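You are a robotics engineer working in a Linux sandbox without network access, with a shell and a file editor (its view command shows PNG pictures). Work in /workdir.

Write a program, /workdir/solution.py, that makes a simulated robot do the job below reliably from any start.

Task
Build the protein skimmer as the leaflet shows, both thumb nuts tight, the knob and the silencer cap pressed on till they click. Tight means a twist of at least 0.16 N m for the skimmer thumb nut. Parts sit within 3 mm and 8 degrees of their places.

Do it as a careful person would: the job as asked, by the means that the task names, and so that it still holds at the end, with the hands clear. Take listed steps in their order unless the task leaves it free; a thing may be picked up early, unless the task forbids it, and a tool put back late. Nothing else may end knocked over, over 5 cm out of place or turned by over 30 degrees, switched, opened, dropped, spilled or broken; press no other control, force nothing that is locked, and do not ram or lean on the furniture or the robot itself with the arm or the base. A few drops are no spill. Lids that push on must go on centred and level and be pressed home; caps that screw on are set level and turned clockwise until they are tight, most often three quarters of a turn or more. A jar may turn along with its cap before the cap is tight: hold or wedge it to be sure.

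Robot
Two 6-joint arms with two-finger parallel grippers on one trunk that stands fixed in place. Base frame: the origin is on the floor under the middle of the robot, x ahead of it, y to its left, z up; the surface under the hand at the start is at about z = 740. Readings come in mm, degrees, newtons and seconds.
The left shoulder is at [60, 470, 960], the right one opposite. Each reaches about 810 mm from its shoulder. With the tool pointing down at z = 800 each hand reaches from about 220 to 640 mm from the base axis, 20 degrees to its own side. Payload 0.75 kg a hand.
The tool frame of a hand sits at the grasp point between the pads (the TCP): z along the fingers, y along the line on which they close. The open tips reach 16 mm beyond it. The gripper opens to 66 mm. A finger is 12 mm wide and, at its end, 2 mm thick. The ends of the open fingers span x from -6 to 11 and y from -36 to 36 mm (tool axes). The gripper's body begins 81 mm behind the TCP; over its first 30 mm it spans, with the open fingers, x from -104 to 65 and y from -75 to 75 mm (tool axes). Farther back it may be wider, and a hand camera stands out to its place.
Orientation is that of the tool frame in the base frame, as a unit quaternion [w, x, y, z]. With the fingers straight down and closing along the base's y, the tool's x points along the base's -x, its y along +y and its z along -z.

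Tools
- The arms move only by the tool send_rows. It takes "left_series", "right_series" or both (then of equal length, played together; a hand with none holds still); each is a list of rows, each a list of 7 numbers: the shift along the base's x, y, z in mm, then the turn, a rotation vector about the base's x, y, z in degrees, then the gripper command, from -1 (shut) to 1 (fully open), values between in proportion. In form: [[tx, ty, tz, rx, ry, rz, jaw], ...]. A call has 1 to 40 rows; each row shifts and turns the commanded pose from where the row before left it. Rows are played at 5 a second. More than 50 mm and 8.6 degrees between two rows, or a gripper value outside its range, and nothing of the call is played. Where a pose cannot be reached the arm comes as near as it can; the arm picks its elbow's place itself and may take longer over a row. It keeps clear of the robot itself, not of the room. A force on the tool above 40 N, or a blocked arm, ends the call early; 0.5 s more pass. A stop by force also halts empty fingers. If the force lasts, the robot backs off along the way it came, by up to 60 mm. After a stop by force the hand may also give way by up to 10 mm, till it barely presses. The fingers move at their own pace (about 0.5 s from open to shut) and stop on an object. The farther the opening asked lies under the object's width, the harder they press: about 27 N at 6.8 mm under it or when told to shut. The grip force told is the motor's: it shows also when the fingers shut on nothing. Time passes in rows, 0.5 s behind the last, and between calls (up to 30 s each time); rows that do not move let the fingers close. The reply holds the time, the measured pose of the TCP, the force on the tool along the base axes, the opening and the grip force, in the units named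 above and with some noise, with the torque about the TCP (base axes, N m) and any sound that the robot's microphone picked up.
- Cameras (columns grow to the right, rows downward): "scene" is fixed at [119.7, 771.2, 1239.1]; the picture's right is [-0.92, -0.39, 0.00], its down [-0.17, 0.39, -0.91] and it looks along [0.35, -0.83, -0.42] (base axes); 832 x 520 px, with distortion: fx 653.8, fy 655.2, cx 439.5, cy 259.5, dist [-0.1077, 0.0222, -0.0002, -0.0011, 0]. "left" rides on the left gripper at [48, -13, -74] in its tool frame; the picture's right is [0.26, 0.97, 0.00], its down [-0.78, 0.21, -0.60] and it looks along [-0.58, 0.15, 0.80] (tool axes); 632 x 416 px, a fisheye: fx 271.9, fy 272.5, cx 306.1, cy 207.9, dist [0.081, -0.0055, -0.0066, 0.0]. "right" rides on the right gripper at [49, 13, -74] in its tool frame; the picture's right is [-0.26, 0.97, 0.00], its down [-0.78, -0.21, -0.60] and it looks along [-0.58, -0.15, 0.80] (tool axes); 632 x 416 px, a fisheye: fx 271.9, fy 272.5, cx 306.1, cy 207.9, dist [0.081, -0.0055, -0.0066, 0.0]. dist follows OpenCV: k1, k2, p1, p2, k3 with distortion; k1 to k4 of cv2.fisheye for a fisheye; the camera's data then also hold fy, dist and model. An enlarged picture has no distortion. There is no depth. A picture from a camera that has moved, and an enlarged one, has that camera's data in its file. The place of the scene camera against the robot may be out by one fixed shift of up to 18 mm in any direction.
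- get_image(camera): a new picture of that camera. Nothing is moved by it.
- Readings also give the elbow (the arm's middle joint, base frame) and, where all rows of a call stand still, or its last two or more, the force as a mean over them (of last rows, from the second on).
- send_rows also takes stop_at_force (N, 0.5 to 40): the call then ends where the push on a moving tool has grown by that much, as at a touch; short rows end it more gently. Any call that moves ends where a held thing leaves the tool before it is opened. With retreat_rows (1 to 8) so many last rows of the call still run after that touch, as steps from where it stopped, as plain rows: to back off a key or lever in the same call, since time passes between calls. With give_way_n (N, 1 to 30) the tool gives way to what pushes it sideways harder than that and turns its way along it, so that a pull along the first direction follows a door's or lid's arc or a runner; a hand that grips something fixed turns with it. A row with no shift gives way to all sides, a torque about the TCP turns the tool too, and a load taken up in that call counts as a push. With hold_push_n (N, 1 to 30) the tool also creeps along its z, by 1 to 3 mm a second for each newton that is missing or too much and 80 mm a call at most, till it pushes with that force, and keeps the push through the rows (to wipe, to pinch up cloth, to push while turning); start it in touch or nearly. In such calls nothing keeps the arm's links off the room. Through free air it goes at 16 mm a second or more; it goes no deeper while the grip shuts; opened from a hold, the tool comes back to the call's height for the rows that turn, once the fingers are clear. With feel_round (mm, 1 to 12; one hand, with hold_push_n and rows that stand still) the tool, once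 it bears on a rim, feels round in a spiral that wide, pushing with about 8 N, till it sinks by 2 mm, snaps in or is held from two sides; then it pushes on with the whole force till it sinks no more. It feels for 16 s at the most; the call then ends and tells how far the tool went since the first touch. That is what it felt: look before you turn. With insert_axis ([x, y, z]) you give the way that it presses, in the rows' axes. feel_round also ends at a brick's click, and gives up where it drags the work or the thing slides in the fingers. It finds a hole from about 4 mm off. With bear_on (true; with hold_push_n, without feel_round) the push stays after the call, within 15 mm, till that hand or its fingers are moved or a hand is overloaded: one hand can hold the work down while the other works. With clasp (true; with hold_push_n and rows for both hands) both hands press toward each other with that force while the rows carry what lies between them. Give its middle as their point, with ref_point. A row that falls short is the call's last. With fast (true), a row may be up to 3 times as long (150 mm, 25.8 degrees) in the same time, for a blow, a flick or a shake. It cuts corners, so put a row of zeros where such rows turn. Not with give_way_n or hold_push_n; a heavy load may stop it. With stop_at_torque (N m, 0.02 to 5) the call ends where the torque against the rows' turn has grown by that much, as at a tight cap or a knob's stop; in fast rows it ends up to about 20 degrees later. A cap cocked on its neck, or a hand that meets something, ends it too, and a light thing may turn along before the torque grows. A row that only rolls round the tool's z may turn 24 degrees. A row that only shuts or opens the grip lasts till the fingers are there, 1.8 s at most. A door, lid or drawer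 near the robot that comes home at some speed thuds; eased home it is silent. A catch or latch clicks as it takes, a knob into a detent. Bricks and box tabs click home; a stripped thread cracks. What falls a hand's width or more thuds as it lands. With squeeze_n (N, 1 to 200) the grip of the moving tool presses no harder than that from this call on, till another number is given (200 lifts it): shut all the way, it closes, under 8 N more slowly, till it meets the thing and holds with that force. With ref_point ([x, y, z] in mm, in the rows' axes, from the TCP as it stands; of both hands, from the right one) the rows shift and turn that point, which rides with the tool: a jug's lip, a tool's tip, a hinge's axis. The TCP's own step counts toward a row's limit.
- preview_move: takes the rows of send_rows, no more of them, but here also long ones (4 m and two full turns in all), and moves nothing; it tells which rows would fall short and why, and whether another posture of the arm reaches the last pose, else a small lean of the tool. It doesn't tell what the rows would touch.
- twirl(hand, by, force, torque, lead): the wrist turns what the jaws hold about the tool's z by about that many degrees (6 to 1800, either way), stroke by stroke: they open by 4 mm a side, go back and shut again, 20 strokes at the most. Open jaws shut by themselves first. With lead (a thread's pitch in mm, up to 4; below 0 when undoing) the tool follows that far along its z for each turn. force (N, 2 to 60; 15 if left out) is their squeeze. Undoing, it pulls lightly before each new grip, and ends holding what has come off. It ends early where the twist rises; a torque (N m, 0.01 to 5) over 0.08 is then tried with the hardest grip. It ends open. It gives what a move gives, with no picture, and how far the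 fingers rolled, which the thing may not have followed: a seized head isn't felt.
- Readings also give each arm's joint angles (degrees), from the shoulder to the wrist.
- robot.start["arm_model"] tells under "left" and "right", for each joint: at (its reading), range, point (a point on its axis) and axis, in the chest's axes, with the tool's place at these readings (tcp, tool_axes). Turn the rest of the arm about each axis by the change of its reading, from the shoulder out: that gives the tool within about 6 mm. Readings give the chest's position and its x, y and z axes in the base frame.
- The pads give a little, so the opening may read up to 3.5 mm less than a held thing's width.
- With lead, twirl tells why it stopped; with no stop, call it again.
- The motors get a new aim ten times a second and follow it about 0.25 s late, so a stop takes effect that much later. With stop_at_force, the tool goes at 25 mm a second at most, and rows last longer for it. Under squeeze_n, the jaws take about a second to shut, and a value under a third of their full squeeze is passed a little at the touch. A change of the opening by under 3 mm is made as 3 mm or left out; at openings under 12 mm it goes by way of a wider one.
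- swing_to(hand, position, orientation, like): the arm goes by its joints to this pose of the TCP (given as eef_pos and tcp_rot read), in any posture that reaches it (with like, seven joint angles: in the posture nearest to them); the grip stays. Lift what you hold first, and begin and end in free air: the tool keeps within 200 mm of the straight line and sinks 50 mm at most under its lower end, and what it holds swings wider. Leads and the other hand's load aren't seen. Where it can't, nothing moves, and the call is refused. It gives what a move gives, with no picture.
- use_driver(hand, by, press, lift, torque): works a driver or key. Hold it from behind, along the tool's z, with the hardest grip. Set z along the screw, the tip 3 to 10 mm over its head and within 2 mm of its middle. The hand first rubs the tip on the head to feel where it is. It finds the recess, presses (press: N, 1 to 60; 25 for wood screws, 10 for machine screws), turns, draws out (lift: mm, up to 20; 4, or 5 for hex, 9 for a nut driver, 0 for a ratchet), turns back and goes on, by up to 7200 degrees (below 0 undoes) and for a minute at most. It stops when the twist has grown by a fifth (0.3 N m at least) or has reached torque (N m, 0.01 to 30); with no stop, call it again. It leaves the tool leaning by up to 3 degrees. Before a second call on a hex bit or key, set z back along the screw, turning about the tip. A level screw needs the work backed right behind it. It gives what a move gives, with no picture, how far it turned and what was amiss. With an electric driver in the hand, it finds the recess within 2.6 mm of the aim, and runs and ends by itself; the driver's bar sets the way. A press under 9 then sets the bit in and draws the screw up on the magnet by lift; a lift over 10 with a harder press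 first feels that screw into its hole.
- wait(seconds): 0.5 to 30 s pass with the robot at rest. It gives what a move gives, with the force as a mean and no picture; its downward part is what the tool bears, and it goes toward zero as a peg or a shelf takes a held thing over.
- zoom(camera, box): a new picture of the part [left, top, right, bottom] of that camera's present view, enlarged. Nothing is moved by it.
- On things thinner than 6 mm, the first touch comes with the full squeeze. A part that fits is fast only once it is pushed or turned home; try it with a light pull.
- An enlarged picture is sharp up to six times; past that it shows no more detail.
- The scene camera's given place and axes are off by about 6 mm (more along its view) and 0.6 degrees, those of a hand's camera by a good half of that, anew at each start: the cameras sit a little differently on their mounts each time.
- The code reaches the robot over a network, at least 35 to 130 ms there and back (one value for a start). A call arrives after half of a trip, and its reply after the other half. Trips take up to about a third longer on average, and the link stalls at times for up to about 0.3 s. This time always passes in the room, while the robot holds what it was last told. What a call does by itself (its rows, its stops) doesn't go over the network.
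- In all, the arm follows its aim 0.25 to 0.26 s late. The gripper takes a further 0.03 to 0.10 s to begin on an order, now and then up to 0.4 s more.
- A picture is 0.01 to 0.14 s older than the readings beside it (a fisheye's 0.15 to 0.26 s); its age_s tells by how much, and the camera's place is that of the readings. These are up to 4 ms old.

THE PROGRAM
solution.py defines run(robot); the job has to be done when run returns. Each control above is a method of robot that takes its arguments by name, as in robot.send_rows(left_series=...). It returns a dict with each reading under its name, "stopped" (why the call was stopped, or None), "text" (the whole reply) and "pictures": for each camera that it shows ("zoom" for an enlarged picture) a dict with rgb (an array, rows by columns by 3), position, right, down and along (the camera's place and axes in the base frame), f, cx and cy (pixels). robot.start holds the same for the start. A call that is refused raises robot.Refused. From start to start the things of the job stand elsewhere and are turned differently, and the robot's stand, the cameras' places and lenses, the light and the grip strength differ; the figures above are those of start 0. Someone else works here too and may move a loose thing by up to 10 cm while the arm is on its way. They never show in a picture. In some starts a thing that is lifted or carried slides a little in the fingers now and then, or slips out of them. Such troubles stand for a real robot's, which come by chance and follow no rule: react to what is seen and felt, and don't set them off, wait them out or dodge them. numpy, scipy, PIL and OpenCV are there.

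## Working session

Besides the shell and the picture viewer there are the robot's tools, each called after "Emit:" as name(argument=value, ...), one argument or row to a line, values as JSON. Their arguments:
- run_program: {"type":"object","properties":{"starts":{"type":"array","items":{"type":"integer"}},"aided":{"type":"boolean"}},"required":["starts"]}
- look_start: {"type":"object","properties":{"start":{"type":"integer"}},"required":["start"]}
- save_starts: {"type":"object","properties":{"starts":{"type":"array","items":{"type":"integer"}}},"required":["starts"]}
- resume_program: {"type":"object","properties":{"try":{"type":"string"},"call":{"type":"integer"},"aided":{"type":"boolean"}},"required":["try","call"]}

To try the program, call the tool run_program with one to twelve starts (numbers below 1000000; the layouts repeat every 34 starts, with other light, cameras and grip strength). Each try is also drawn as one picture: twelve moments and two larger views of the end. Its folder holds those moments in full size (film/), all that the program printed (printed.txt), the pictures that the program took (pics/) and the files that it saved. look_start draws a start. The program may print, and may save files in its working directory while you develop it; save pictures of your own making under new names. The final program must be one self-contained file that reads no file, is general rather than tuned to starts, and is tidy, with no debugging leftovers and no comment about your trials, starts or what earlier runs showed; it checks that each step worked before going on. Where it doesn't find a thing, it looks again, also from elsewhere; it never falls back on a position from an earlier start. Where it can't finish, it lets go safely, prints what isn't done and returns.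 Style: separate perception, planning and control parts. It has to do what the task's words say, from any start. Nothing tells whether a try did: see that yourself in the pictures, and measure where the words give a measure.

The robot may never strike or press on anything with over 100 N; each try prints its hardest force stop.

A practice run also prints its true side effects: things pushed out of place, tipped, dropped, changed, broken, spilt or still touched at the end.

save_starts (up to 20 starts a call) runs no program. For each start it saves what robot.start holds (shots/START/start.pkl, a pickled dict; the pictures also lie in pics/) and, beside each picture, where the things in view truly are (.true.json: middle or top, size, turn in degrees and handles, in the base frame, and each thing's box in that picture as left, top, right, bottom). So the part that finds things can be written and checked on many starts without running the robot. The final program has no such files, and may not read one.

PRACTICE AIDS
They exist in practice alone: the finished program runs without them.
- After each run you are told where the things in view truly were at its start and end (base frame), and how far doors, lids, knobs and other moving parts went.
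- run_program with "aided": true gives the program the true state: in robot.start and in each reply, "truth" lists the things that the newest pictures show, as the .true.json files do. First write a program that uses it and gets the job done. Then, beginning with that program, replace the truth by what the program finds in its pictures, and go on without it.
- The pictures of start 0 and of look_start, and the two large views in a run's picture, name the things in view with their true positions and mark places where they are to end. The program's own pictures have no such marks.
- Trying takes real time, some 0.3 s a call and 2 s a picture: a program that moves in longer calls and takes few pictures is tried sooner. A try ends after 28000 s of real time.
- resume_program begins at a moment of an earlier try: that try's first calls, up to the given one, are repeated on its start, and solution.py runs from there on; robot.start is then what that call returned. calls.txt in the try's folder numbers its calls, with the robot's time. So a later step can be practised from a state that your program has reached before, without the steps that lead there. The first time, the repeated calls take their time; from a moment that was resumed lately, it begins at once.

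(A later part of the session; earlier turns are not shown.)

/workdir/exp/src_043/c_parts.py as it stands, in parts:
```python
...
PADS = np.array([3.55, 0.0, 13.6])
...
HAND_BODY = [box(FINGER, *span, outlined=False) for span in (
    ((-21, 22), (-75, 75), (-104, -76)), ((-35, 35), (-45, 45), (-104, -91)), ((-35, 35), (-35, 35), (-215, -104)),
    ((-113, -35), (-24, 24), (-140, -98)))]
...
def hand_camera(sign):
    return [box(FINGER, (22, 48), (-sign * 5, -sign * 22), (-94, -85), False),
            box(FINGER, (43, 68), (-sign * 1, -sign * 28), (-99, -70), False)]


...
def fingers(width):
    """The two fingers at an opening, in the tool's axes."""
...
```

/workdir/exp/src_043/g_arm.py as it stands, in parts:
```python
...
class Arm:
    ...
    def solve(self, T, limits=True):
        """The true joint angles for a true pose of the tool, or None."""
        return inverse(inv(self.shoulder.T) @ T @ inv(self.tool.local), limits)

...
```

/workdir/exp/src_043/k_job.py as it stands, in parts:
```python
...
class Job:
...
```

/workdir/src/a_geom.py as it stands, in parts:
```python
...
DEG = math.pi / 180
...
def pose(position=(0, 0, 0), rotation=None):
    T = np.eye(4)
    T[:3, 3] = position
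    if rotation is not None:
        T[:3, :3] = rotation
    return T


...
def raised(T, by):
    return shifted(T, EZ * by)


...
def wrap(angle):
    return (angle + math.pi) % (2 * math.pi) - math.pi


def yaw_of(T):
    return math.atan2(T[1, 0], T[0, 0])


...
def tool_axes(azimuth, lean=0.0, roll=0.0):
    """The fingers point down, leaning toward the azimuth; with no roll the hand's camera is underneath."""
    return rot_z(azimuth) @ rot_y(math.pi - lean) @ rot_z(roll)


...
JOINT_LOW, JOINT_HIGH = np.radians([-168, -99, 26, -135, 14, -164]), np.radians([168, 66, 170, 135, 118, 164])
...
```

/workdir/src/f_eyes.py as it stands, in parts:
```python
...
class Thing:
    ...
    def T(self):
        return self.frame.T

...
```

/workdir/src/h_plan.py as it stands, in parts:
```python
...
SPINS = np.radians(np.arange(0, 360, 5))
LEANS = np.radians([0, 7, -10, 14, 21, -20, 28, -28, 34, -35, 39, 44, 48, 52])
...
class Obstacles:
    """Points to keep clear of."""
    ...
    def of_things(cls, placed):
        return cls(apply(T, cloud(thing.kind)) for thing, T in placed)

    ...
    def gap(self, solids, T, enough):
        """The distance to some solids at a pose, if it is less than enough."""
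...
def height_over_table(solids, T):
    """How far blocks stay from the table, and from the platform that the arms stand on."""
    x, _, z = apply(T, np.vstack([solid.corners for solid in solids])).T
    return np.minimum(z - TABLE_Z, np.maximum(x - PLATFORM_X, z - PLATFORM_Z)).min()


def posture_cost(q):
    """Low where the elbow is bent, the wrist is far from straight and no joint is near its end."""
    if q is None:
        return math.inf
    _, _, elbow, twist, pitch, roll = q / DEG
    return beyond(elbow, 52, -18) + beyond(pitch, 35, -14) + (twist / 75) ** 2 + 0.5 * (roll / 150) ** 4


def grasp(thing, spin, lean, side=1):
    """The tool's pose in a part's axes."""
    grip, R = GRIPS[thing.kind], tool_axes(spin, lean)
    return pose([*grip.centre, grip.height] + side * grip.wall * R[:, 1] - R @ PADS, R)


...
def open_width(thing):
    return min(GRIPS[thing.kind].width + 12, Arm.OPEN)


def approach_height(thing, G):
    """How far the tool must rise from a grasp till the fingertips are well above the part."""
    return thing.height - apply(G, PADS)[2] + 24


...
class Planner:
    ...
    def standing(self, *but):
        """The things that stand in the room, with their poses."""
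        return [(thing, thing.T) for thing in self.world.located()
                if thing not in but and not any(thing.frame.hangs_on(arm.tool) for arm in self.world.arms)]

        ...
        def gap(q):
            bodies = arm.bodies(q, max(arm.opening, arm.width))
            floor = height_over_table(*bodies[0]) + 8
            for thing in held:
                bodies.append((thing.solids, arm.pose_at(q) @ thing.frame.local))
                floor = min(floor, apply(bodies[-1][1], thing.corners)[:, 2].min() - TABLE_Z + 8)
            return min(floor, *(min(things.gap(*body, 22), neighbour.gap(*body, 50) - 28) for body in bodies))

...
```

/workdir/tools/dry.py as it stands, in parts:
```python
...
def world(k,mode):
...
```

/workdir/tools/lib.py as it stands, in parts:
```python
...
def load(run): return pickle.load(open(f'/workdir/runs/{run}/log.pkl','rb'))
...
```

Emit:
run_program(
  starts=[54,55,56,57,59,60,62,63,64,65],
  aided=true,
)

```text
start 54: the program ran to its end; ended at 111 s after 88 calls; force stops 0; side effects: none; picture: runs/046_start54/film.png
truly, at the start (base frame, mm): skimmer base middle [434.0, 5.0, 812.0], turned -95.0 degrees; large seal middle [330.0, 327.0, 759.0], turned -80.0 degrees; skimmer pump middle [423.0, 448.0, 768.0], turned 6.0 degrees; bubble plate middle [444.0, 221.0, 746.0], turned -81.0 degrees; body tube middle [531.0, 295.0, 795.0], turned 102.0 degrees; cone plate middle [575.0, 104.0, 765.0], turned 97.0 degrees; outlet pipe middle [606.0, -176.0, 823.0], turned -99.0 degrees; air pipe middle [598.0, -225.0, 820.0], turned -99.0 degrees; air silencer middle [466.0, -322.0, 758.0], turned 85.0 degrees; silencer foam middle [480.0, -207.0, 756.0], turned -96.0 degrees; neck tube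 middle [345.0, -243.0, 772.0], turned 25.0 degrees; small seal middle [344.0, 248.0, 759.0], turned -80.0 degrees; collection cup middle [420.0, -225.0, 770.0], turned -7.0 degrees; cup lid middle [313.0, -122.0, 753.0], turned 96.0 degrees; skimmer thumb nut middle [601.0, -77.0, 748.0], turned 86.0 degrees; skimmer thumb nut middle [328.0, 56.0, 748.0], turned -82.0 degrees
truly, at the end (base frame, mm): skimmer base middle [434.0, 5.0, 812.0], turned -95.0 degrees; large seal middle [330.0, 327.0, 759.0], turned -80.0 degrees; skimmer pump middle [423.0, 448.0, 768.0], turned 6.0 degrees; bubble plate middle [444.0, 221.0, 746.0], turned -81.0 degrees; body tube middle [531.0, 295.0, 795.0], turned 102.0 degrees; cone plate middle [575.0, 104.0, 765.0], turned 97.0 degrees; outlet pipe middle [606.0, -176.0, 823.0], turned -99.0 degrees; air pipe middle [598.0, -225.0, 820.0], turned -99.0 degrees; air silencer middle [466.0, -322.0, 758.0], turned 85.0 degrees; silencer foam middle [480.0, -207.0, 756.0], turned -96.0 degrees; neck tube middle [345.0, -243.0, 772.0], turned 25.0 degrees; small seal middle [344.0, 248.0, 759.0], turned -80.0 degrees; collection cup middle [420.0, -225.0, 770.0], turned -7.0 degrees; cup lid middle [313.0, -122.0, 753.0], turned 96.0 degrees; skimmer thumb nut middle [601.0, -77.0, 748.0], turned 86.0 degrees; skimmer thumb nut middle [328.0, 56.0, 748.0], turned -82.0 degrees

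start 55: the program ran to its end; ended at 115 s after 88 calls; force stops 0; side effects: none; picture: runs/046_start55/film.png
truly, at the start (base frame, mm): skimmer base middle [462.0, -96.0, 812.0], turned -89.0 degrees; large seal middle [314.0, 193.0, 759.0], turned -96.0 degrees; skimmer pump middle [411.0, 126.0, 768.0], turned -85.0 degrees; bubble plate middle [352.0, 317.0, 746.0], turned -17.0 degrees; body tube middle [457.0, 304.0, 795.0], turned -160.0 degrees; cone plate middle [532.0, 134.0, 765.0], turned -114.0 degrees; outlet pipe middle [590.0, -291.0, 823.0], turned -82.0 degrees; air pipe middle [596.0, -340.0, 820.0], turned -82.0 degrees; air silencer middle [346.0, -94.0, 758.0], turned -132.0 degrees; silencer foam middle [393.0, -466.0, 756.0], turned -19.0 degrees; neck tube middle [322.0, -388.0, 772.0], turned -26.0 degrees; small seal middle [306.0, 114.0, 759.0], turned -96.0 degrees; collection cup middle [305.0, -291.0, 770.0], turned -164.0 degrees; cup lid middle [423.0, -345.0, 753.0], turned 62.0 degrees; skimmer thumb nut middle [345.0, -26.0, 748.0], turned 70.0 degrees; skimmer thumb nut middle [368.0, -193.0, 748.0], turned -169.0 degrees
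truly, at the end (base frame, mm): skimmer base middle [462.0, -96.0, 812.0], turned -89.0 degrees; large seal middle [314.0, 193.0, 759.0], turned -96.0 degrees; skimmer pump middle [411.0, 126.0, 768.0], turned -85.0 degrees; bubble plate middle [352.0, 317.0, 746.0], turned -17.0 degrees; body tube middle [457.0, 304.0, 795.0], turned -160.0 degrees; cone plate middle [532.0, 134.0, 765.0], turned -114.0 degrees; outlet pipe middle [590.0, -291.0, 823.0], turned -82.0 degrees; air pipe middle [596.0, -340.0, 820.0], turned -82.0 degrees; air silencer middle [346.0, -94.0, 758.0], turned -132.0 degrees; silencer foam middle [393.0, -466.0, 756.0], turned -19.0 degrees; neck tube middle [322.0, -388.0, 772.0], turned -26.0 degrees; small seal middle [306.0, 114.0, 759.0], turned -96.0 degrees; collection cup middle [305.0, -291.0, 770.0], turned -164.0 degrees; cup lid middle [423.0, -345.0, 753.0], turned 62.0 degrees; skimmer thumb nut middle [345.0, -26.0, 748.0], turned 70.0 degrees; skimmer thumb nut middle [368.0, -193.0, 748.0], turned -169.0 degrees

start 56: the program ran to its end; ended at 111 s after 88 calls; force stops 0; side effects: none; picture: runs/046_start56/film.png
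truly, at the start (base frame, mm): skimmer base middle [491.0, -26.0, 812.0], turned 84.0 degrees; large seal middle [334.0, 227.0, 759.0], turned -99.0 degrees; skimmer pump middle [363.0, -44.0, 768.0], turned 113.0 degrees; bubble plate middle [451.0, 222.0, 746.0], turned -71.0 degrees; body tube middle [471.0, 336.0, 795.0], turned 173.0 degrees; cone plate middle [570.0, 194.0, 765.0], turned -77.0 degrees; outlet pipe middle [586.0, -207.0, 823.0], turned -65.0 degrees; air pipe middle [607.0, -252.0, 820.0], turned -65.0 degrees; air silencer middle [619.0, -105.0, 758.0], turned -113.0 degrees; silencer foam middle [308.0, -311.0, 756.0], turned -73.0 degrees; neck tube middle [473.0, -423.0, 772.0], turned 78.0 degrees; small seal middle [322.0, 148.0, 759.0], turned -99.0 degrees; collection cup middle [481.0, -280.0, 770.0], turned -36.0 degrees; cup lid middle [370.0, -242.0, 753.0], turned -72.0 degrees; skimmer thumb nut middle [355.0, 75.0, 748.0], turned -42.0 degrees; skimmer thumb nut middle [304.0, -20.0, 748.0], turned -22.0 degrees
truly, at the end (base frame, mm): skimmer base middle [491.0, -26.0, 812.0], turned 84.0 degrees; large seal middle [334.0, 227.0, 759.0], turned -99.0 degrees; skimmer pump middle [363.0, -44.0, 768.0], turned 113.0 degrees; bubble plate middle [451.0, 222.0, 746.0], turned -71.0 degrees; body tube middle [471.0, 336.0, 795.0], turned 173.0 degrees; cone plate middle [570.0, 194.0, 765.0], turned -77.0 degrees; outlet pipe middle [586.0, -207.0, 823.0], turned -65.0 degrees; air pipe middle [607.0, -252.0, 820.0], turned -65.0 degrees; air silencer middle [619.0, -105.0, 758.0], turned -113.0 degrees; silencer foam middle [308.0, -311.0, 756.0], turned -73.0 degrees; neck tube middle [473.0, -423.0, 772.0], turned 78.0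 degrees; small seal middle [322.0, 148.0, 759.0], turned -99.0 degrees; collection cup middle [481.0, -280.0, 770.0], turned -36.0 degrees; cup lid middle [370.0, -242.0, 753.0], turned -72.0 degrees; skimmer thumb nut middle [355.0, 75.0, 748.0], turned -42.0 degrees; skimmer thumb nut middle [304.0, -20.0, 748.0], turned -22.0 degrees

start 57: the program ran to its end; ended at 112 s after 85 calls; force stops 0; side effects: none; picture: runs/046_start57/film.png
truly, at the start (base frame, mm): skimmer base middle [512.0, 63.0, 812.0], turned -89.0 degrees; large seal middle [343.0, 185.0, 759.0], turned -99.0 degrees; skimmer pump middle [414.0, 323.0, 768.0], turned -126.0 degrees; bubble plate middle [627.0, 96.0, 746.0], turned -155.0 degrees; body tube middle [455.0, 418.0, 795.0], turned -158.0 degrees; cone plate middle [593.0, 335.0, 765.0], turned -88.0 degrees; outlet pipe middle [615.0, -174.0, 823.0], turned -69.0 degrees; air pipe middle [634.0, -221.0, 820.0], turned -69.0 degrees; air silencer middle [448.0, -149.0, 758.0], turned 94.0 degrees; silencer foam middle [458.0, 188.0, 756.0], turned 106.0 degrees; neck tube middle [348.0, -322.0, 772.0], turned 7.0 degrees; small seal middle [330.0, 106.0, 759.0], turned -99.0 degrees; collection cup middle [436.0, -233.0, 770.0], turned -22.0 degrees; cup lid middle [314.0, -185.0, 753.0], turned 124.0 degrees; skimmer thumb nut middle [384.0, -83.0, 748.0], turned 95.0 degrees; skimmer thumb nut middle [459.0, -94.0, 748.0], turned -126.0 degrees
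truly, at the end (base frame, mm): skimmer base middle [512.0, 63.0, 812.0], turned -89.0 degrees; large seal middle [343.0, 185.0, 759.0], turned -99.0 degrees; skimmer pump middle [414.0, 323.0, 768.0], turned -126.0 degrees; bubble plate middle [627.0, 96.0, 746.0], turned -155.0 degrees; body tube middle [455.0, 418.0, 795.0], turned -158.0 degrees; cone plate middle [593.0, 335.0, 765.0], turned -88.0 degrees; outlet pipe middle [615.0, -174.0, 823.0], turned -69.0 degrees; air pipe middle [634.0, -221.0, 820.0], turned -69.0 degrees; air silencer middle [448.0, -149.0, 758.0], turned 94.0 degrees; silencer foam middle [458.0, 188.0, 756.0], turned 106.0 degrees; neck tube middle [348.0, -322.0, 772.0], turned 7.0 degrees; small seal middle [330.0, 106.0, 759.0], turned -99.0 degrees; collection cup middle [436.0, -233.0, 770.0], turned -22.0 degrees; cup lid middle [314.0, -185.0, 753.0], turned 124.0 degrees; skimmer thumb nut middle [384.0, -83.0, 748.0], turned 95.0 degrees; skimmer thumb nut middle [459.0, -94.0, 748.0], turned -126.0 degrees

start 59: the program ran to its end; ended at 117 s after 88 calls; force stops 0; side effects: none; picture: runs/046_start59/film.png
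truly, at the start (base frame, mm): skimmer base middle [465.0, 28.0, 812.0], turned 5.0 degrees; large seal middle [324.0, 280.0, 759.0], turned -100.0 degrees; skimmer pump middle [424.0, 162.0, 768.0], turned 6.0 degrees; bubble plate middle [497.0, 399.0, 746.0], turned -23.0 degrees; body tube middle [443.0, 251.0, 795.0], turned 40.0 degrees; cone plate middle [575.0, 251.0, 765.0], turned -90.0 degrees; outlet pipe middle [585.0, -150.0, 823.0], turned -83.0 degrees; air pipe middle [591.0, -200.0, 820.0], turned -83.0 degrees; air silencer middle [385.0, -336.0, 758.0], turned 102.0 degrees; silencer foam middle [644.0, 110.0, 756.0], turned 101.0 degrees; neck tube middle [681.0, -236.0, 772.0], turned 149.0 degrees; small seal middle [309.0, 201.0, 759.0], turned -100.0 degrees; collection cup middle [409.0, -171.0, 770.0], turned -25.0 degrees; cup lid middle [416.0, -425.0, 753.0], turned -135.0 degrees; skimmer thumb nut middle [592.0, 52.0, 748.0], turned -149.0 degrees; skimmer thumb nut middle [636.0, -47.0, 748.0], turned -89.0 degrees
truly, at the end (base frame, mm): skimmer base middle [465.0, 28.0, 812.0], turned 5.0 degrees; large seal middle [324.0, 280.0, 759.0], turned -100.0 degrees; skimmer pump middle [424.0, 162.0, 768.0], turned 6.0 degrees; bubble plate middle [497.0, 399.0, 746.0], turned -23.0 degrees; body tube middle [443.0, 251.0, 795.0], turned 40.0 degrees; cone plate middle [575.0, 251.0, 765.0], turned -90.0 degrees; outlet pipe middle [585.0, -150.0, 823.0], turned -83.0 degrees; air pipe middle [591.0, -200.0, 820.0], turned -83.0 degrees; air silencer middle [385.0, -336.0, 758.0], turned 102.0 degrees; silencer foam middle [644.0, 110.0, 756.0], turned 101.0 degrees; neck tube middle [681.0, -236.0, 772.0], turned 149.0 degrees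; small seal middle [309.0, 201.0, 759.0], turned -100.0 degrees; collection cup middle [409.0, -171.0, 770.0], turned -25.0 degrees; cup lid middle [416.0, -425.0, 753.0], turned -135.0 degrees; skimmer thumb nut middle [592.0, 52.0, 748.0], turned -149.0 degrees; skimmer thumb nut middle [636.0, -47.0, 748.0], turned -89.0 degrees

start 60: the program ran to its end; ended at 113 s after 91 calls; force stops 0; side effects: none; picture: runs/046_start60/film.png
truly, at the start (base frame, mm): skimmer base middle [557.0, -24.0, 812.0], turned 81.0 degrees; large seal middle [361.0, 221.0, 759.0], turned -91.0 degrees; skimmer pump middle [467.0, 128.0, 768.0], turned -22.0 degrees; bubble plate middle [451.0, 242.0, 746.0], turned -27.0 degrees; body tube middle [479.0, 421.0, 795.0], turned -108.0 degrees; cone plate middle [616.0, 204.0, 765.0], turned -103.0 degrees; outlet pipe middle [660.0, -169.0, 823.0], turned -89.0 degrees; air pipe middle [661.0, -219.0, 820.0], turned -89.0 degrees; air silencer middle [417.0, -374.0, 758.0], turned 172.0 degrees; silencer foam middle [364.0, -176.0, 756.0], turned 179.0 degrees; neck tube middle [429.0, -428.0, 772.0], turned 107.0 degrees; small seal middle [360.0, 141.0, 759.0], turned -91.0 degrees; collection cup middle [509.0, -324.0, 770.0], turned -81.0 degrees; cup lid middle [450.0, -200.0, 753.0], turned -43.0 degrees; skimmer thumb nut middle [571.0, -228.0, 748.0], turned 162.0 degrees; skimmer thumb nut middle [374.0, -121.0, 748.0], turned 7.0 degrees
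truly, at the end (base frame, mm): skimmer base middle [557.0, -24.0, 812.0], turned 81.0 degrees; large seal middle [361.0, 221.0, 759.0], turned -91.0 degrees; skimmer pump middle [467.0, 128.0, 768.0], turned -22.0 degrees; bubble plate middle [451.0, 242.0, 746.0], turned -27.0 degrees; body tube middle [479.0, 421.0, 795.0], turned -108.0 degrees; cone plate middle [616.0, 204.0, 765.0], turned -103.0 degrees; outlet pipe middle [660.0, -169.0, 823.0], turned -89.0 degrees; air pipe middle [661.0, -219.0, 820.0], turned -89.0 degrees; air silencer middle [417.0, -374.0, 758.0], turned 172.0 degrees; silencer foam middle [364.0, -176.0, 756.0], turned 179.0 degrees; neck tube middle [429.0, -428.0, 772.0], turned 107.0 degrees; small seal middle [360.0, 141.0, 759.0], turned -91.0 degrees; collection cup middle [509.0, -324.0, 770.0], turned -81.0 degrees; cup lid middle [450.0, -200.0, 753.0], turned -43.0 degrees; skimmer thumb nut middle [571.0, -228.0, 748.0], turned 162.0 degrees; skimmer thumb nut middle [374.0, -121.0, 748.0], turned 7.0 degrees

start 62: the program ran to its end; ended at 109 s after 88 calls; force stops 0; side effects: none; picture: runs/046_start62/film.png
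truly, at the start (base frame, mm): skimmer base middle [460.0, 20.0, 812.0], turned -90.0 degrees; large seal middle [316.0, 265.0, 759.0], turned -85.0 degrees; skimmer pump middle [639.0, 19.0, 768.0], turned -178.0 degrees; bubble plate middle [359.0, 379.0, 746.0], turned 114.0 degrees; body tube middle [534.0, 396.0, 795.0], turned 98.0 degrees; cone plate middle [468.0, 240.0, 765.0], turned 112.0 degrees; outlet pipe middle [587.0, -170.0, 823.0], turned -100.0 degrees; air pipe middle [579.0, -219.0, 820.0], turned -100.0 degrees; air silencer middle [569.0, 45.0, 758.0], turned -153.0 degrees; silencer foam middle [373.0, -117.0, 756.0], turned 145.0 degrees; neck tube middle [322.0, -270.0, 772.0], turned 124.0 degrees; small seal middle [323.0, 185.0, 759.0], turned -85.0 degrees; collection cup middle [402.0, -351.0, 770.0], turned -89.0 degrees; cup lid middle [299.0, -159.0, 753.0], turned -91.0 degrees; skimmer thumb nut middle [343.0, 89.0, 748.0], turned 157.0 degrees; skimmer thumb nut middle [493.0, -201.0, 748.0], turned 24.0 degrees
truly, at the end (base frame, mm): skimmer base middle [460.0, 20.0, 812.0], turned -90.0 degrees; large seal middle [316.0, 265.0, 759.0], turned -85.0 degrees; skimmer pump middle [639.0, 19.0, 768.0], turned -178.0 degrees; bubble plate middle [359.0, 379.0, 746.0], turned 114.0 degrees; body tube middle [534.0, 396.0, 795.0], turned 98.0 degrees; cone plate middle [468.0, 240.0, 765.0], turned 112.0 degrees; outlet pipe middle [587.0, -170.0, 823.0], turned -100.0 degrees; air pipe middle [579.0, -219.0, 820.0], turned -100.0 degrees; air silencer middle [569.0, 45.0, 758.0], turned -153.0 degrees; silencer foam middle [373.0, -117.0, 756.0], turned 145.0 degrees; neck tube middle [322.0, -270.0, 772.0], turned 124.0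 degrees; small seal middle [323.0, 185.0, 759.0], turned -85.0 degrees; collection cup middle [402.0, -351.0, 770.0], turned -89.0 degrees; cup lid middle [299.0, -159.0, 753.0], turned -91.0 degrees; skimmer thumb nut middle [343.0, 89.0, 748.0], turned 157.0 degrees; skimmer thumb nut middle [493.0, -201.0, 748.0], turned 24.0 degrees

start 63: the program ran to its end; ended at 113 s after 88 calls; force stops 0; side effects: none; picture: runs/046_start63/film.png
truly, at the start (base frame, mm): skimmer base middle [440.0, 41.0, 812.0], turned -102.0 degrees; large seal middle [323.0, 320.0, 759.0], turned -87.0 degrees; skimmer pump middle [582.0, -31.0, 768.0], turned 95.0 degrees; bubble plate middle [594.0, 160.0, 746.0], turned 73.0 degrees; body tube middle [569.0, 473.0, 795.0], turned 77.0 degrees; cone plate middle [579.0, 341.0, 765.0], turned 20.0 degrees; outlet pipe middle [580.0, -147.0, 823.0], turned -90.0 degrees; air pipe middle [580.0, -197.0, 820.0], turned -90.0 degrees; air silencer middle [495.0, -208.0, 758.0], turned 49.0 degrees; silencer foam middle [320.0, 42.0, 756.0], turned 104.0 degrees; neck tube middle [344.0, -125.0, 772.0], turned 154.0 degrees; small seal middle [328.0, 240.0, 759.0], turned -87.0 degrees; collection cup middle [332.0, -378.0, 770.0], turned -65.0 degrees; cup lid middle [374.0, -239.0, 753.0], turned -94.0 degrees; skimmer thumb nut middle [412.0, -137.0, 748.0], turned -138.0 degrees; skimmer thumb nut middle [493.0, 231.0, 748.0], turned -111.0 degrees
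truly, at the end (base frame, mm): skimmer base middle [440.0, 41.0, 812.0], turned -102.0 degrees; large seal middle [323.0, 320.0, 759.0], turned -87.0 degrees; skimmer pump middle [582.0, -31.0, 768.0], turned 95.0 degrees; bubble plate middle [594.0, 160.0, 746.0], turned 73.0 degrees; body tube middle [569.0, 473.0, 795.0], turned 77.0 degrees; cone plate middle [579.0, 341.0, 765.0], turned 20.0 degrees; outlet pipe middle [580.0, -147.0, 823.0], turned -90.0 degrees; air pipe middle [580.0, -197.0, 820.0], turned -90.0 degrees; air silencer middle [495.0, -208.0, 758.0], turned 49.0 degrees; silencer foam middle [320.0, 42.0, 756.0], turned 104.0 degrees; neck tube middle [344.0, -125.0, 772.0], turned 154.0 degrees; small seal middle [328.0, 240.0, 759.0], turned -87.0 degrees; collection cup middle [332.0, -378.0, 770.0], turned -65.0 degrees; cup lid middle [374.0, -239.0, 753.0], turned -94.0 degrees; skimmer thumb nut middle [412.0, -137.0, 748.0], turned -138.0 degrees; skimmer thumb nut middle [493.0, 231.0, 748.0], turned -111.0 degrees

start 64: the program ran to its end; ended at 108 s after 85 calls; force stops 0; side effects: none; picture: runs/046_start64/film.png
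truly, at the start (base frame, mm): skimmer base middle [457.0, 2.0, 812.0], turned -76.0 degrees; large seal middle [326.0, 280.0, 759.0], turned -82.0 degrees; skimmer pump middle [358.0, 411.0, 768.0], turned -30.0 degrees; bubble plate middle [593.0, 12.0, 746.0], turned 50.0 degrees; body tube middle [552.0, 449.0, 795.0], turned -86.0 degrees; cone plate middle [583.0, 273.0, 765.0], turned -88.0 degrees; outlet pipe middle [577.0, -164.0, 823.0], turned -88.0 degrees; air pipe middle [579.0, -214.0, 820.0], turned -88.0 degrees; air silencer middle [551.0, -284.0, 766.0], turned 26.0 degrees; silencer foam middle [440.0, 218.0, 756.0], turned -178.0 degrees; neck tube middle [393.0, -194.0, 772.0], turned -77.0 degrees; small seal middle [337.0, 201.0, 759.0], turned -82.0 degrees; collection cup middle [305.0, -219.0, 770.0], turned 0.0 degrees; cup lid middle [410.0, -386.0, 753.0], turned 101.0 degrees; skimmer thumb nut middle [432.0, 305.0, 748.0], turned 178.0 degrees; skimmer thumb nut middle [342.0, 53.0, 748.0], turned -70.0 degrees
truly, at the end (base frame, mm): skimmer base middle [457.0, 2.0, 812.0], turned -76.0 degrees; large seal middle [326.0, 280.0, 759.0], turned -82.0 degrees; skimmer pump middle [358.0, 411.0, 768.0], turned -30.0 degrees; bubble plate middle [593.0, 12.0, 746.0], turned 50.0 degrees; body tube middle [552.0, 449.0, 795.0], turned -86.0 degrees; cone plate middle [583.0, 273.0, 765.0], turned -88.0 degrees; outlet pipe middle [577.0, -164.0, 823.0], turned -88.0 degrees; air pipe middle [579.0, -214.0, 820.0], turned -88.0 degrees; air silencer middle [551.0, -284.0, 766.0], turned 26.0 degrees; silencer foam middle [440.0, 218.0, 756.0], turned -178.0 degrees; neck tube middle [393.0, -194.0, 772.0], turned -77.0 degrees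; small seal middle [337.0, 201.0, 759.0], turned -82.0 degrees; collection cup middle [305.0, -219.0, 770.0], turned 0.0 degrees; cup lid middle [410.0, -386.0, 753.0], turned 101.0 degrees; skimmer thumb nut middle [432.0, 305.0, 748.0], turned 178.0 degrees; skimmer thumb nut middle [342.0, 53.0, 748.0], turned -70.0 degrees

start 65: the program ran to its end; ended at 111 s after 85 calls; force stops 0; side effects: none; picture: runs/046_start65/film.png
truly, at the start (base frame, mm): skimmer base middle [489.0, -36.0, 812.0], turned -103.0 degrees; large seal middle [481.0, 237.0, 759.0], turned -96.0 degrees; skimmer pump middle [672.0, 64.0, 768.0], turned -1.0 degrees; bubble plate middle [353.0, -93.0, 746.0], turned 121.0 degrees; body tube middle [597.0, 409.0, 795.0], turned -141.0 degrees; cone plate middle [617.0, 206.0, 765.0], turned 92.0 degrees; outlet pipe middle [667.0, -181.0, 823.0], turned -97.0 degrees; air pipe middle [661.0, -230.0, 820.0], turned -97.0 degrees; air silencer middle [571.0, -235.0, 758.0], turned 174.0 degrees; silencer foam middle [421.0, -192.0, 756.0], turned -147.0 degrees; neck tube middle [722.0, -361.0, 772.0], turned 82.0 degrees; small seal middle [473.0, 158.0, 759.0], turned -96.0 degrees; collection cup middle [479.0, -338.0, 770.0], turned -88.0 degrees; cup lid middle [393.0, -325.0, 753.0], turned 2.0 degrees; skimmer thumb nut middle [349.0, -2.0, 748.0], turned -7.0 degrees; skimmer thumb nut middle [636.0, -46.0, 748.0], turned -140.0 degrees
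truly, at the end (base frame, mm): skimmer base middle [489.0, -36.0, 812.0], turned -103.0 degrees; large seal middle [481.0, 237.0, 759.0], turned -96.0 degrees; skimmer pump middle [672.0, 64.0, 768.0], turned -1.0 degrees; bubble plate middle [353.0, -93.0, 746.0], turned 121.0 degrees; body tube middle [597.0, 409.0, 795.0], turned -141.0 degrees; cone plate middle [617.0, 206.0, 765.0], turned 92.0 degrees; outlet pipe middle [667.0, -181.0, 823.0], turned -97.0 degrees; air pipe middle [661.0, -230.0, 820.0], turned -97.0 degrees; air silencer middle [571.0, -235.0, 758.0], turned 174.0 degrees; silencer foam middle [421.0, -192.0, 756.0], turned -147.0 degrees; neck tube middle [722.0, -361.0, 772.0], turned 82.0 degrees; small seal middle [473.0, 158.0, 759.0], turned -96.0 degrees; collection cup middle [479.0, -338.0, 770.0], turned -88.0 degrees; cup lid middle [393.0, -325.0, 753.0], turned 2.0 degrees; skimmer thumb nut middle [349.0, -2.0, 748.0], turned -7.0 degrees; skimmer thumb nut middle [636.0, -46.0, 748.0], turned -140.0 degrees
```

```bash
cd /workdir; grep -h -E "DONE|GAVE" runs/046*/dbg.txt | tr '\n' ';'; grep TABLE runs/046_start59/dbg.txt; (V=1 python3 tools/dry.py 25 &  python3 tools/dry.py 31 29; wait)
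```

```text
88 111| ALL DONE 365 MB;88 115| ALL DONE 340 MB;88 111| ALL DONE 334 MB;85 111| ALL DONE 329 MB;88 116| ALL DONE 363 MB;91 113| ALL DONE 334 MB;88 109| ALL DONE 350 MB;88 113| ALL DONE 362 MB;85 108| ALL DONE 342 MB;85 111| ALL DONE 345 MB;88 116| TABLE [[832.0, -624.0], [868.0, -512.0], [862.0, 501.0], [819.0, 650.0], [660.0, 668.0], [252.0, 666.0], [254.0, -624.0]]
31 p ok 23s place [380.   0.] -90 bubb:R0/0.0 firs:L0/0.0 bubb:R0/0.1 firs:L0/0.1 seco:R44/3.7 seco:R0/0.1 (7) (-10)
25 p FAIL recover 37s place [320.   0.] 90 cap:R0/0.0 base:L28/1.5 larg:L0/2.1 pump:L7/0.2 bubb:L0/0.1 body:L0/0.0 cone:L0/0.1 seco:L28/1.4 TROUBLE no hand could get at the first nut foam:L28/1.7 TROUBLE no hand could get at the first nut knob:R0/0.0 TROUBLE no hand could get at the first nut
29 p ok 16s place [335.  20.] -90 foam:L0/0.0 foam:L0/0.6
```

```bash
cd /workdir && sed -n 95,175p src/a_geom.py; cat > /tmp/n25.py <<'E'
import sys; sys.path.insert(0,'/workdir/tools')
from dry import *
w=world(25,'p'); J=Job(w); P=J.planner
t=min((w.things[n] for n in('first nut','second nut')),key=lambda t:t.T[1,3]); print(t.T[:3,3],[(n,w.things[n].T[:2,3].round()) for n in('outlet pipe','air pipe','pipe stand')])
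keep=[(x,T) for x,T in P.standing(t) if x.name in('outlet pipe','air pipe','pipe stand')]
ob=Obstacles.of_things(keep); itself=Obstacles.of_things([(t,t.T)])
for arm in w.arms:
  hand,tips=HAND_BODY+hand_camera(arm.sign),fingers(open_width(t))
  for lean in (28,34,39,44,48,52,56,60,64,-35,-40,-45,-50,-55):
    out=[]
    for spin in SPINS:
        G=grasp(t,spin,lean*DEG); tool=t.T@G; q=arm.solve(tool)
        if q is None: continue
        top=max(25,approach_height(t,G)); c2=posture_cost(arm.solve(t.T@raised(G,top+8)))
        g=min(ob.gap(tips+hand,t.T@raised(G,up),30) for up in np.linspace(4,top,3))
        out.append('%d:c%.0f/%.0f g%.0f'%(wrap(spin+yaw_of(t.T))/DEG,posture_cost(q),min(c2,99),g))
        hh=(height_over_table(tips,tool),height_over_table(hand,tool))
    if out: print(arm.side,lean,'h %.1f %.0f'%hh,' '.join(out))
E
python3 /tmp/n25.py
```

```text
def angle_between(a, b):
    return math.atan2(norm(np.cross(a, b)), np.dot(a, b))


def wrap(angle):
    return (angle + math.pi) % (2 * math.pi) - math.pi


def yaw_of(T):
    return math.atan2(T[1, 0], T[0, 0])


def from_quaternion(q):
    q = unit(q)
    return rot(unit(q[1:]) * 2 * math.atan2(norm(q[1:]), q[0]))


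def to_quaternion(R):
    v = rotvec(R)
    return [math.cos(norm(v) / 2), *(unit(v) * math.sin(norm(v) / 2))]


def tool_axes(azimuth, lean=0.0, roll=0.0):
    """The fingers point down, leaning toward the azimuth; with no roll the hand's camera is underneath."""
    return rot_z(azimuth) @ rot_y(math.pi - lean) @ rot_z(roll)


# An arm's joints are waist, shoulder, elbow, forearm roll, wrist pitch and wrist roll; its origin is the shoulder.
UPPER_ARM, FOREARM, HAND = np.array([59.55, 0.0, 300.0]), 300.0, 199.75
JOINT_LOW, JOINT_HIGH = np.radians([-168, -99, 26, -135, 14, -164]), np.radians([168, 66, 170, 135, 118, 164])
JOINT_ENDS = np.radians([174, 69.5, 177, 172, 125, 174])


def chain(q):
    """Points on the joints' axes, the axes, and the tool's pose."""
    R1 = rot_z(q[0])
    elbow = R1 @ rot_y(q[1]) @ UPPER_ARM
    R3 = R1 @ rot_y(q[1] + q[2])
    wrist = elbow + R3[:, 2] * FOREARM
    R4 = R3 @ rot_z(q[3])
    R6 = R4 @ rot_y(q[4]) @ rot_z(q[5])
    points = np.array([np.zeros(3), np.zeros(3), elbow, wrist, wrist, wrist])
    axes = np.array([EZ, R1[:, 1], R1[:, 1], R3[:, 2], R4[:, 1], R6[:, 2]])
    return points, axes, pose(wrist + R6[:, 2] * HAND, R6)


def forward(q):
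    return chain(q)[2]


def jacobian(q):
    points, axes, T = chain(q)
    return np.vstack([np.cross(axes, T[:3, 3] - points).T, axes.T])


def inverse(T, limits=True):
    """Joint angles with the elbow up and the wrist bent downward, or None."""
    w = T[:3, 3] - T[:3, 2] * HAND
    out, span, upper = math.hypot(w[0], w[1]), norm(w), norm(UPPER_ARM)
    cosine = (span ** 2 - upper ** 2 - FOREARM ** 2) / (2 * upper * FOREARM)
    if abs(cosine) >= 1:
        return None
    bend, crank = math.acos(cosine), math.atan2(UPPER_ARM[0], UPPER_ARM[2])
    q0 = math.atan2(w[1], w[0])
    q1 = math.atan2(out, w[2]) - math.atan2(FOREARM * math.sin(bend), upper + FOREARM * cosine) - crank
    q2 = bend + crank
    W = (rot_z(q0) @ rot_y(q1 + q2)).T @ T[:3, :3]
    q = np.array([q0, q1, q2, math.atan2(W[1, 2], W[0, 2]), math.acos(min(1.0, max(-1.0, W[2, 2]))),
                  math.atan2(W[2, 1], -W[2, 0])])
    if limits and (np.any(q < JOINT_LOW) or np.any(q > JOINT_HIGH)):
        return None
    return q


def weight_torques(q):
    """The torques of the arm's own weight at its joints, in N m."""
    points, axes, T = chain(q)
    hand = 0.8 * 100 * T[:3, 2]
    forearm = hand + 1.17 * (points[3] - points[2])
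    arm = forearm + 2.09 * points[2]
    return 0.00981 * (np.cross([arm, arm, forearm, hand, hand, hand], -EZ) * axes).sum(1)
[635.53 -45.53 740.  ] [('outlet pipe', array([ 583., -148.])), ('air pipe', array([ 590., -198.])), ('pipe stand', array([ 586., -173.]))]
right 44 h 5.1 25 24:c1/0 g-7 29:c1/1 g-4 35:c1/1 g-1 40:c1/1 g-2 45:c1/1 g-7 49:c1/0 g-17
right 48 h 4.9 18 20:c1/1 g-4 24:c2/1 g-9 29:c2/2 g-8 45:c2/2 g-7 49:c2/1 g-17 54:c1/1 g-27
right 52 h 4.8 11 15:c1/1 g3 20:c2/2 g-4 49:c3/2 g-17 54:c2/1 g-27
right 56 h 4.7 3 15:c2/2 g3 20:c3/2 g-4 49:c4/3 g-17 54:c2/2 g-27
right 60 h 4.7 -4 15:c2/2 g2 20:c3/3 g-4 24:c5/99 g-12 49:c4/4 g-17 54:c3/3 g-26
right 64 h 4.6 -11 20:c3/3 g-4 24:c5/5 g-12 49:c4/4 g-17 54:c3/3 g-22
right -40 h 5.3 21 -149:c1/99 g-4 -135:c1/1 g-7
right -45 h 5.1 6 -160:c1/1 g-4 -155:c2/1 g-10 -149:c2/2 g-8 -135:c2/2 g-7 -130:c1/1 g-17 -125:c1/1 g-27
right -50 h 4.9 -8 -165:c1/1 g3 -160:c2/2 g-4 -155:c3/2 g-11 -130:c2/2 g-17 -125:c2/1 g-27
right -55 h 4.8 -21 -165:c2/2 g3 -160:c3/2 g-4 -130:c3/3 g-17 -125:c2/2 g-26
```

```bash
cd /workdir && cat > /tmp/n25.py <<'E'
import sys; sys.path.insert(0,'/workdir/tools')
from dry import *
w=world(25,'p'); J=Job(w); P=J.planner
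t=min((w.things[n] for n in('first nut','second nut')),key=lambda t:t.T[1,3])
keep=[(x,T) for x,T in P.standing(t) if x.name in('outlet pipe','air pipe','pipe stand')]
ob=Obstacles.of_things(keep); itself=Obstacles.of_things([(t,t.T)])
arm=w.arms[1]
hand,tips=HAND_BODY+hand_camera(arm.sign),fingers(open_width(t))
for roll in (0,10,-10,20,-20,180,170,190):
  res=[]
  for lean in np.arange(38,58,1.0):
    for spin in np.arange(0,60,1.0):
        R=tool_axes(spin*DEG-yaw_of(t.T),lean*DEG,roll*DEG); G=pose([0,0,10+abs(R[2,1])*6]-R@PADS,R); tool=t.T@G; q=arm.solve(tool)
        if q is None: continue
        hh=(height_over_table(tips,tool),height_over_table(hand,tool))
        if hh[0]<1.2 or hh[1]<6: continue
        top=max(25,approach_height(t,G)); c2=posture_cost(arm.solve(t.T@raised(G,top+8)))
        if c2>50: continue
        g=min(ob.gap(tips+hand,t.T@raised(G,up),30) for up in np.linspace(4,top,3))
        res.append((round(g,1),lean,spin,round(posture_cost(q),1),round(q[2]/DEG),round(q[4]/DEG),np.round(hh,1)))
  print(roll,*sorted(res,key=lambda r:-r[0])[:3],sep='\n   ')
E
python3 /tmp/n25.py | sed 's/np.float64//g'; sed -n 20,110p src/b_shape.py | grep -n "def " 
```

```text
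0
   ((4.2), (52.0), (14.0), (1.1), 53, 26, array([ 4.8, 10.7]))
   ((4.2), (53.0), (14.0), (1.3), 54, 26, array([4.8, 8.8]))
   ((4.2), (54.0), (14.0), (1.4), 54, 25, array([4.8, 7. ]))
10
   ((2.2), (54.0), (13.0), (1.3), 54, 26, array([2.8, 8.8]))
   ((1.8), (55.0), (13.0), (1.4), 55, 26, array([2.8, 7. ]))
   ((1.1), (51.0), (14.0), (1.0), 52, 26, array([ 3. , 14.2]))
-10
   ((4.5), (41.0), (30.0), (0.4), 47, 27, array([ 3.6, 28.9]))
   ((4.0), (41.0), (29.0), (0.4), 47, 28, array([ 3.6, 28.9]))
   ((3.6), (42.0), (30.0), (0.6), 48, 25, array([ 3.6, 27.1]))
20
   ((0.6), (52.0), (13.0), (1.1), 52, 27, array([ 1.2, 15.6]))
   ((0.5), (50.0), (14.0), (0.9), 51, 27, array([ 1.4, 19.2]))
   ((0.4), (51.0), (14.0), (1.1), 52, 26, array([ 1.3, 17.4]))
-20
   ((6.8), (42.0), (26.0), (0.5), 47, 27, array([ 2.1, 26.6]))
   ((6.2), (42.0), (25.0), (0.4), 47, 28, array([ 2.1, 26.6]))
   ((5.5), (43.0), (26.0), (0.6), 49, 25, array([ 2. , 24.7]))
180
   ((0.1), (45.0), (17.0), (0.8), 50, 28, array([5.1, 6.5]))
   ((-1.4), (45.0), (18.0), (0.9), 50, 27, array([5.1, 6.5]))
   ((-2.8), (44.0), (19.0), (0.8), 50, 27, array([5.1, 9.3]))
170
   ((-2.1), (41.0), (39.0), (1.3), 50, 24, array([ 3.6, 16.9]))
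   ((-2.3), (41.0), (25.0), (1.1), 48, 28, array([ 3.6, 16.9]))
   ((-2.6), (42.0), (26.0), (1.2), 50, 25, array([ 3.6, 14. ]))
190
   ((-2.2), (44.0), (18.0), (0.7), 49, 28, array([3.4, 8.4]))
   ((-3.0), (44.0), (19.0), (0.7), 49, 27, array([3.4, 8.4]))
   ((-3.7), (43.0), (20.0), (0.7), 49, 28, array([ 3.5, 11.2]))
6:    def cast(self, eye, rays):
28:    def outline(self, eye, spacing):
46:    def distance(self, points):
56:    def surface(self, spacing):
69:    def __init__(self, material, corners, outlined=True):
81:    def cast(self, eye, rays):
88:    def outline(self, eye, spacing):
91:    def distance(self, points):
```

```bash
cd /workdir && python3 - <<'E'
import pickle
s=pickle.load(open('shots/25/start.pkl','rb'))
for j in s['arm_model']['right']['range']: print(j,end=' ')
E
echo; cat > /tmp/n25.py <<'E'
import sys; sys.path.insert(0,'/workdir/tools')
from dry import *
w=world(25,'p'); J=Job(w); P=J.planner
t=min((w.things[n] for n in('first nut','second nut')),key=lambda t:t.T[1,3])
keep=[(x,T) for x,T in P.standing(t) if x.name in('outlet pipe','air pipe','pipe stand')]
ob=Obstacles.of_things(keep); itself=Obstacles.of_things([(t,t.T)])
arm=w.arms[1]; print(arm.joints.offsets/DEG)
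hand,tips=HAND_BODY+hand_camera(arm.sign),fingers(open_width(t))
for lim in (66,67,68,69):
  JOINT_HIGH[1]=lim*DEG
  res=[]
  for lean in LEANS/DEG:
    for spin in SPINS/DEG:
        G=grasp(t,spin*DEG,lean*DEG); tool=t.T@G; q=arm.solve(tool)
        if q is None: continue
        hh=(height_over_table(tips,tool),height_over_table(hand,tool))
        if hh[0]<1.2 or hh[1]<6: continue
        top=max(25,approach_height(t,G)); c2=posture_cost(arm.solve(t.T@raised(G,top+8)))
        if c2>50: continue
        g=min(ob.gap(tips+hand,t.T@raised(G,up),30) for up in np.linspace(4,top,3))
        res.append((round(g,1),round(lean),round(spin),round(posture_cost(q),1),(q/DEG).round(1)))
  print(lim,*sorted(res,key=lambda r:-r[0])[:3],sep='\n   ')
E
python3 /tmp/n25.py | sed 's/np.float64//g'; grep -n "JOINT_HIGH\|JOINT_ENDS\|JOINT_LOW" src/*.py | cut -c1-120
```

```text
[-175.0, 175.0] [-104.0, 70.0] [0.0, 0.0] [2.0, 178.0] [-175.0, 175.0] [-105.0, 126.0] [-175.0, 175.0] 
[ 0.18 -0.07 -0.02 -0.36  1.28  2.04]
66
   ((2.8), 52, 15, (1.2), array([ 42.8,  65.6,  53.4, -61.7,  24.8,  77.2]))
   ((-0.6), 44, 35, (1.1), array([36.9, 64.1, 51.9, -4.3, 20.1,  5.4]))
   ((-2.3), 44, 40, (1.1), array([ 35.6,  64.2,  51.7,   8.3,  20.3, -11. ]))
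67
   ((2.8), 48, 15, (0.7), array([ 42.3,  66.3,  49.4, -47.6,  27.7,  63. ]))
   ((2.8), 52, 15, (1.2), array([ 42.8,  65.6,  53.4, -61.7,  24.8,  77.2]))
   ((1.4), 39, 35, (0.3), array([36.9, 66.7, 44. , -2.7, 30.3,  3.7]))
68
   ((9.4), 52, 10, (0.8), array([ 44. ,  67.5,  49.3, -60.3,  30.7,  78.9]))
   ((2.8), 44, 15, (0.5), array([ 41.8,  67.7,  44.4, -36.2,  32.4,  51.6]))
   ((2.8), 48, 15, (0.7), array([ 42.3,  66.3,  49.4, -47.6,  27.7,  63. ]))
69
   ((9.4), 48, 10, (0.6), array([ 43.5,  68.3,  45.2, -48.6,  33.4,  67.2]))
   ((9.4), 52, 10, (0.8), array([ 44. ,  67.5,  49.3, -60.3,  30.7,  78.9]))
   ((2.8), 44, 15, (0.5), array([ 41.8,  67.7,  44.4, -36.2,  32.4,  51.6]))
src/a_geom.py:124:JOINT_LOW, JOINT_HIGH = np.radians([-168, -99, 26, -135, 14, -164]), np.radians([168, 66, 170, 135, 11
src/a_geom.py:125:JOINT_ENDS = np.radians([174, 69.5, 177, 172, 125, 174])
src/a_geom.py:164:    if limits and (np.any(q < JOINT_LOW) or np.any(q > JOINT_HIGH)):
src/h_plan.py:355:        stations.append(np.clip(higher, JOINT_LOW, JOINT_HIGH))
src/j_work.py:165:        if q is None or np.any(np.abs(q) > JOINT_ENDS):
```

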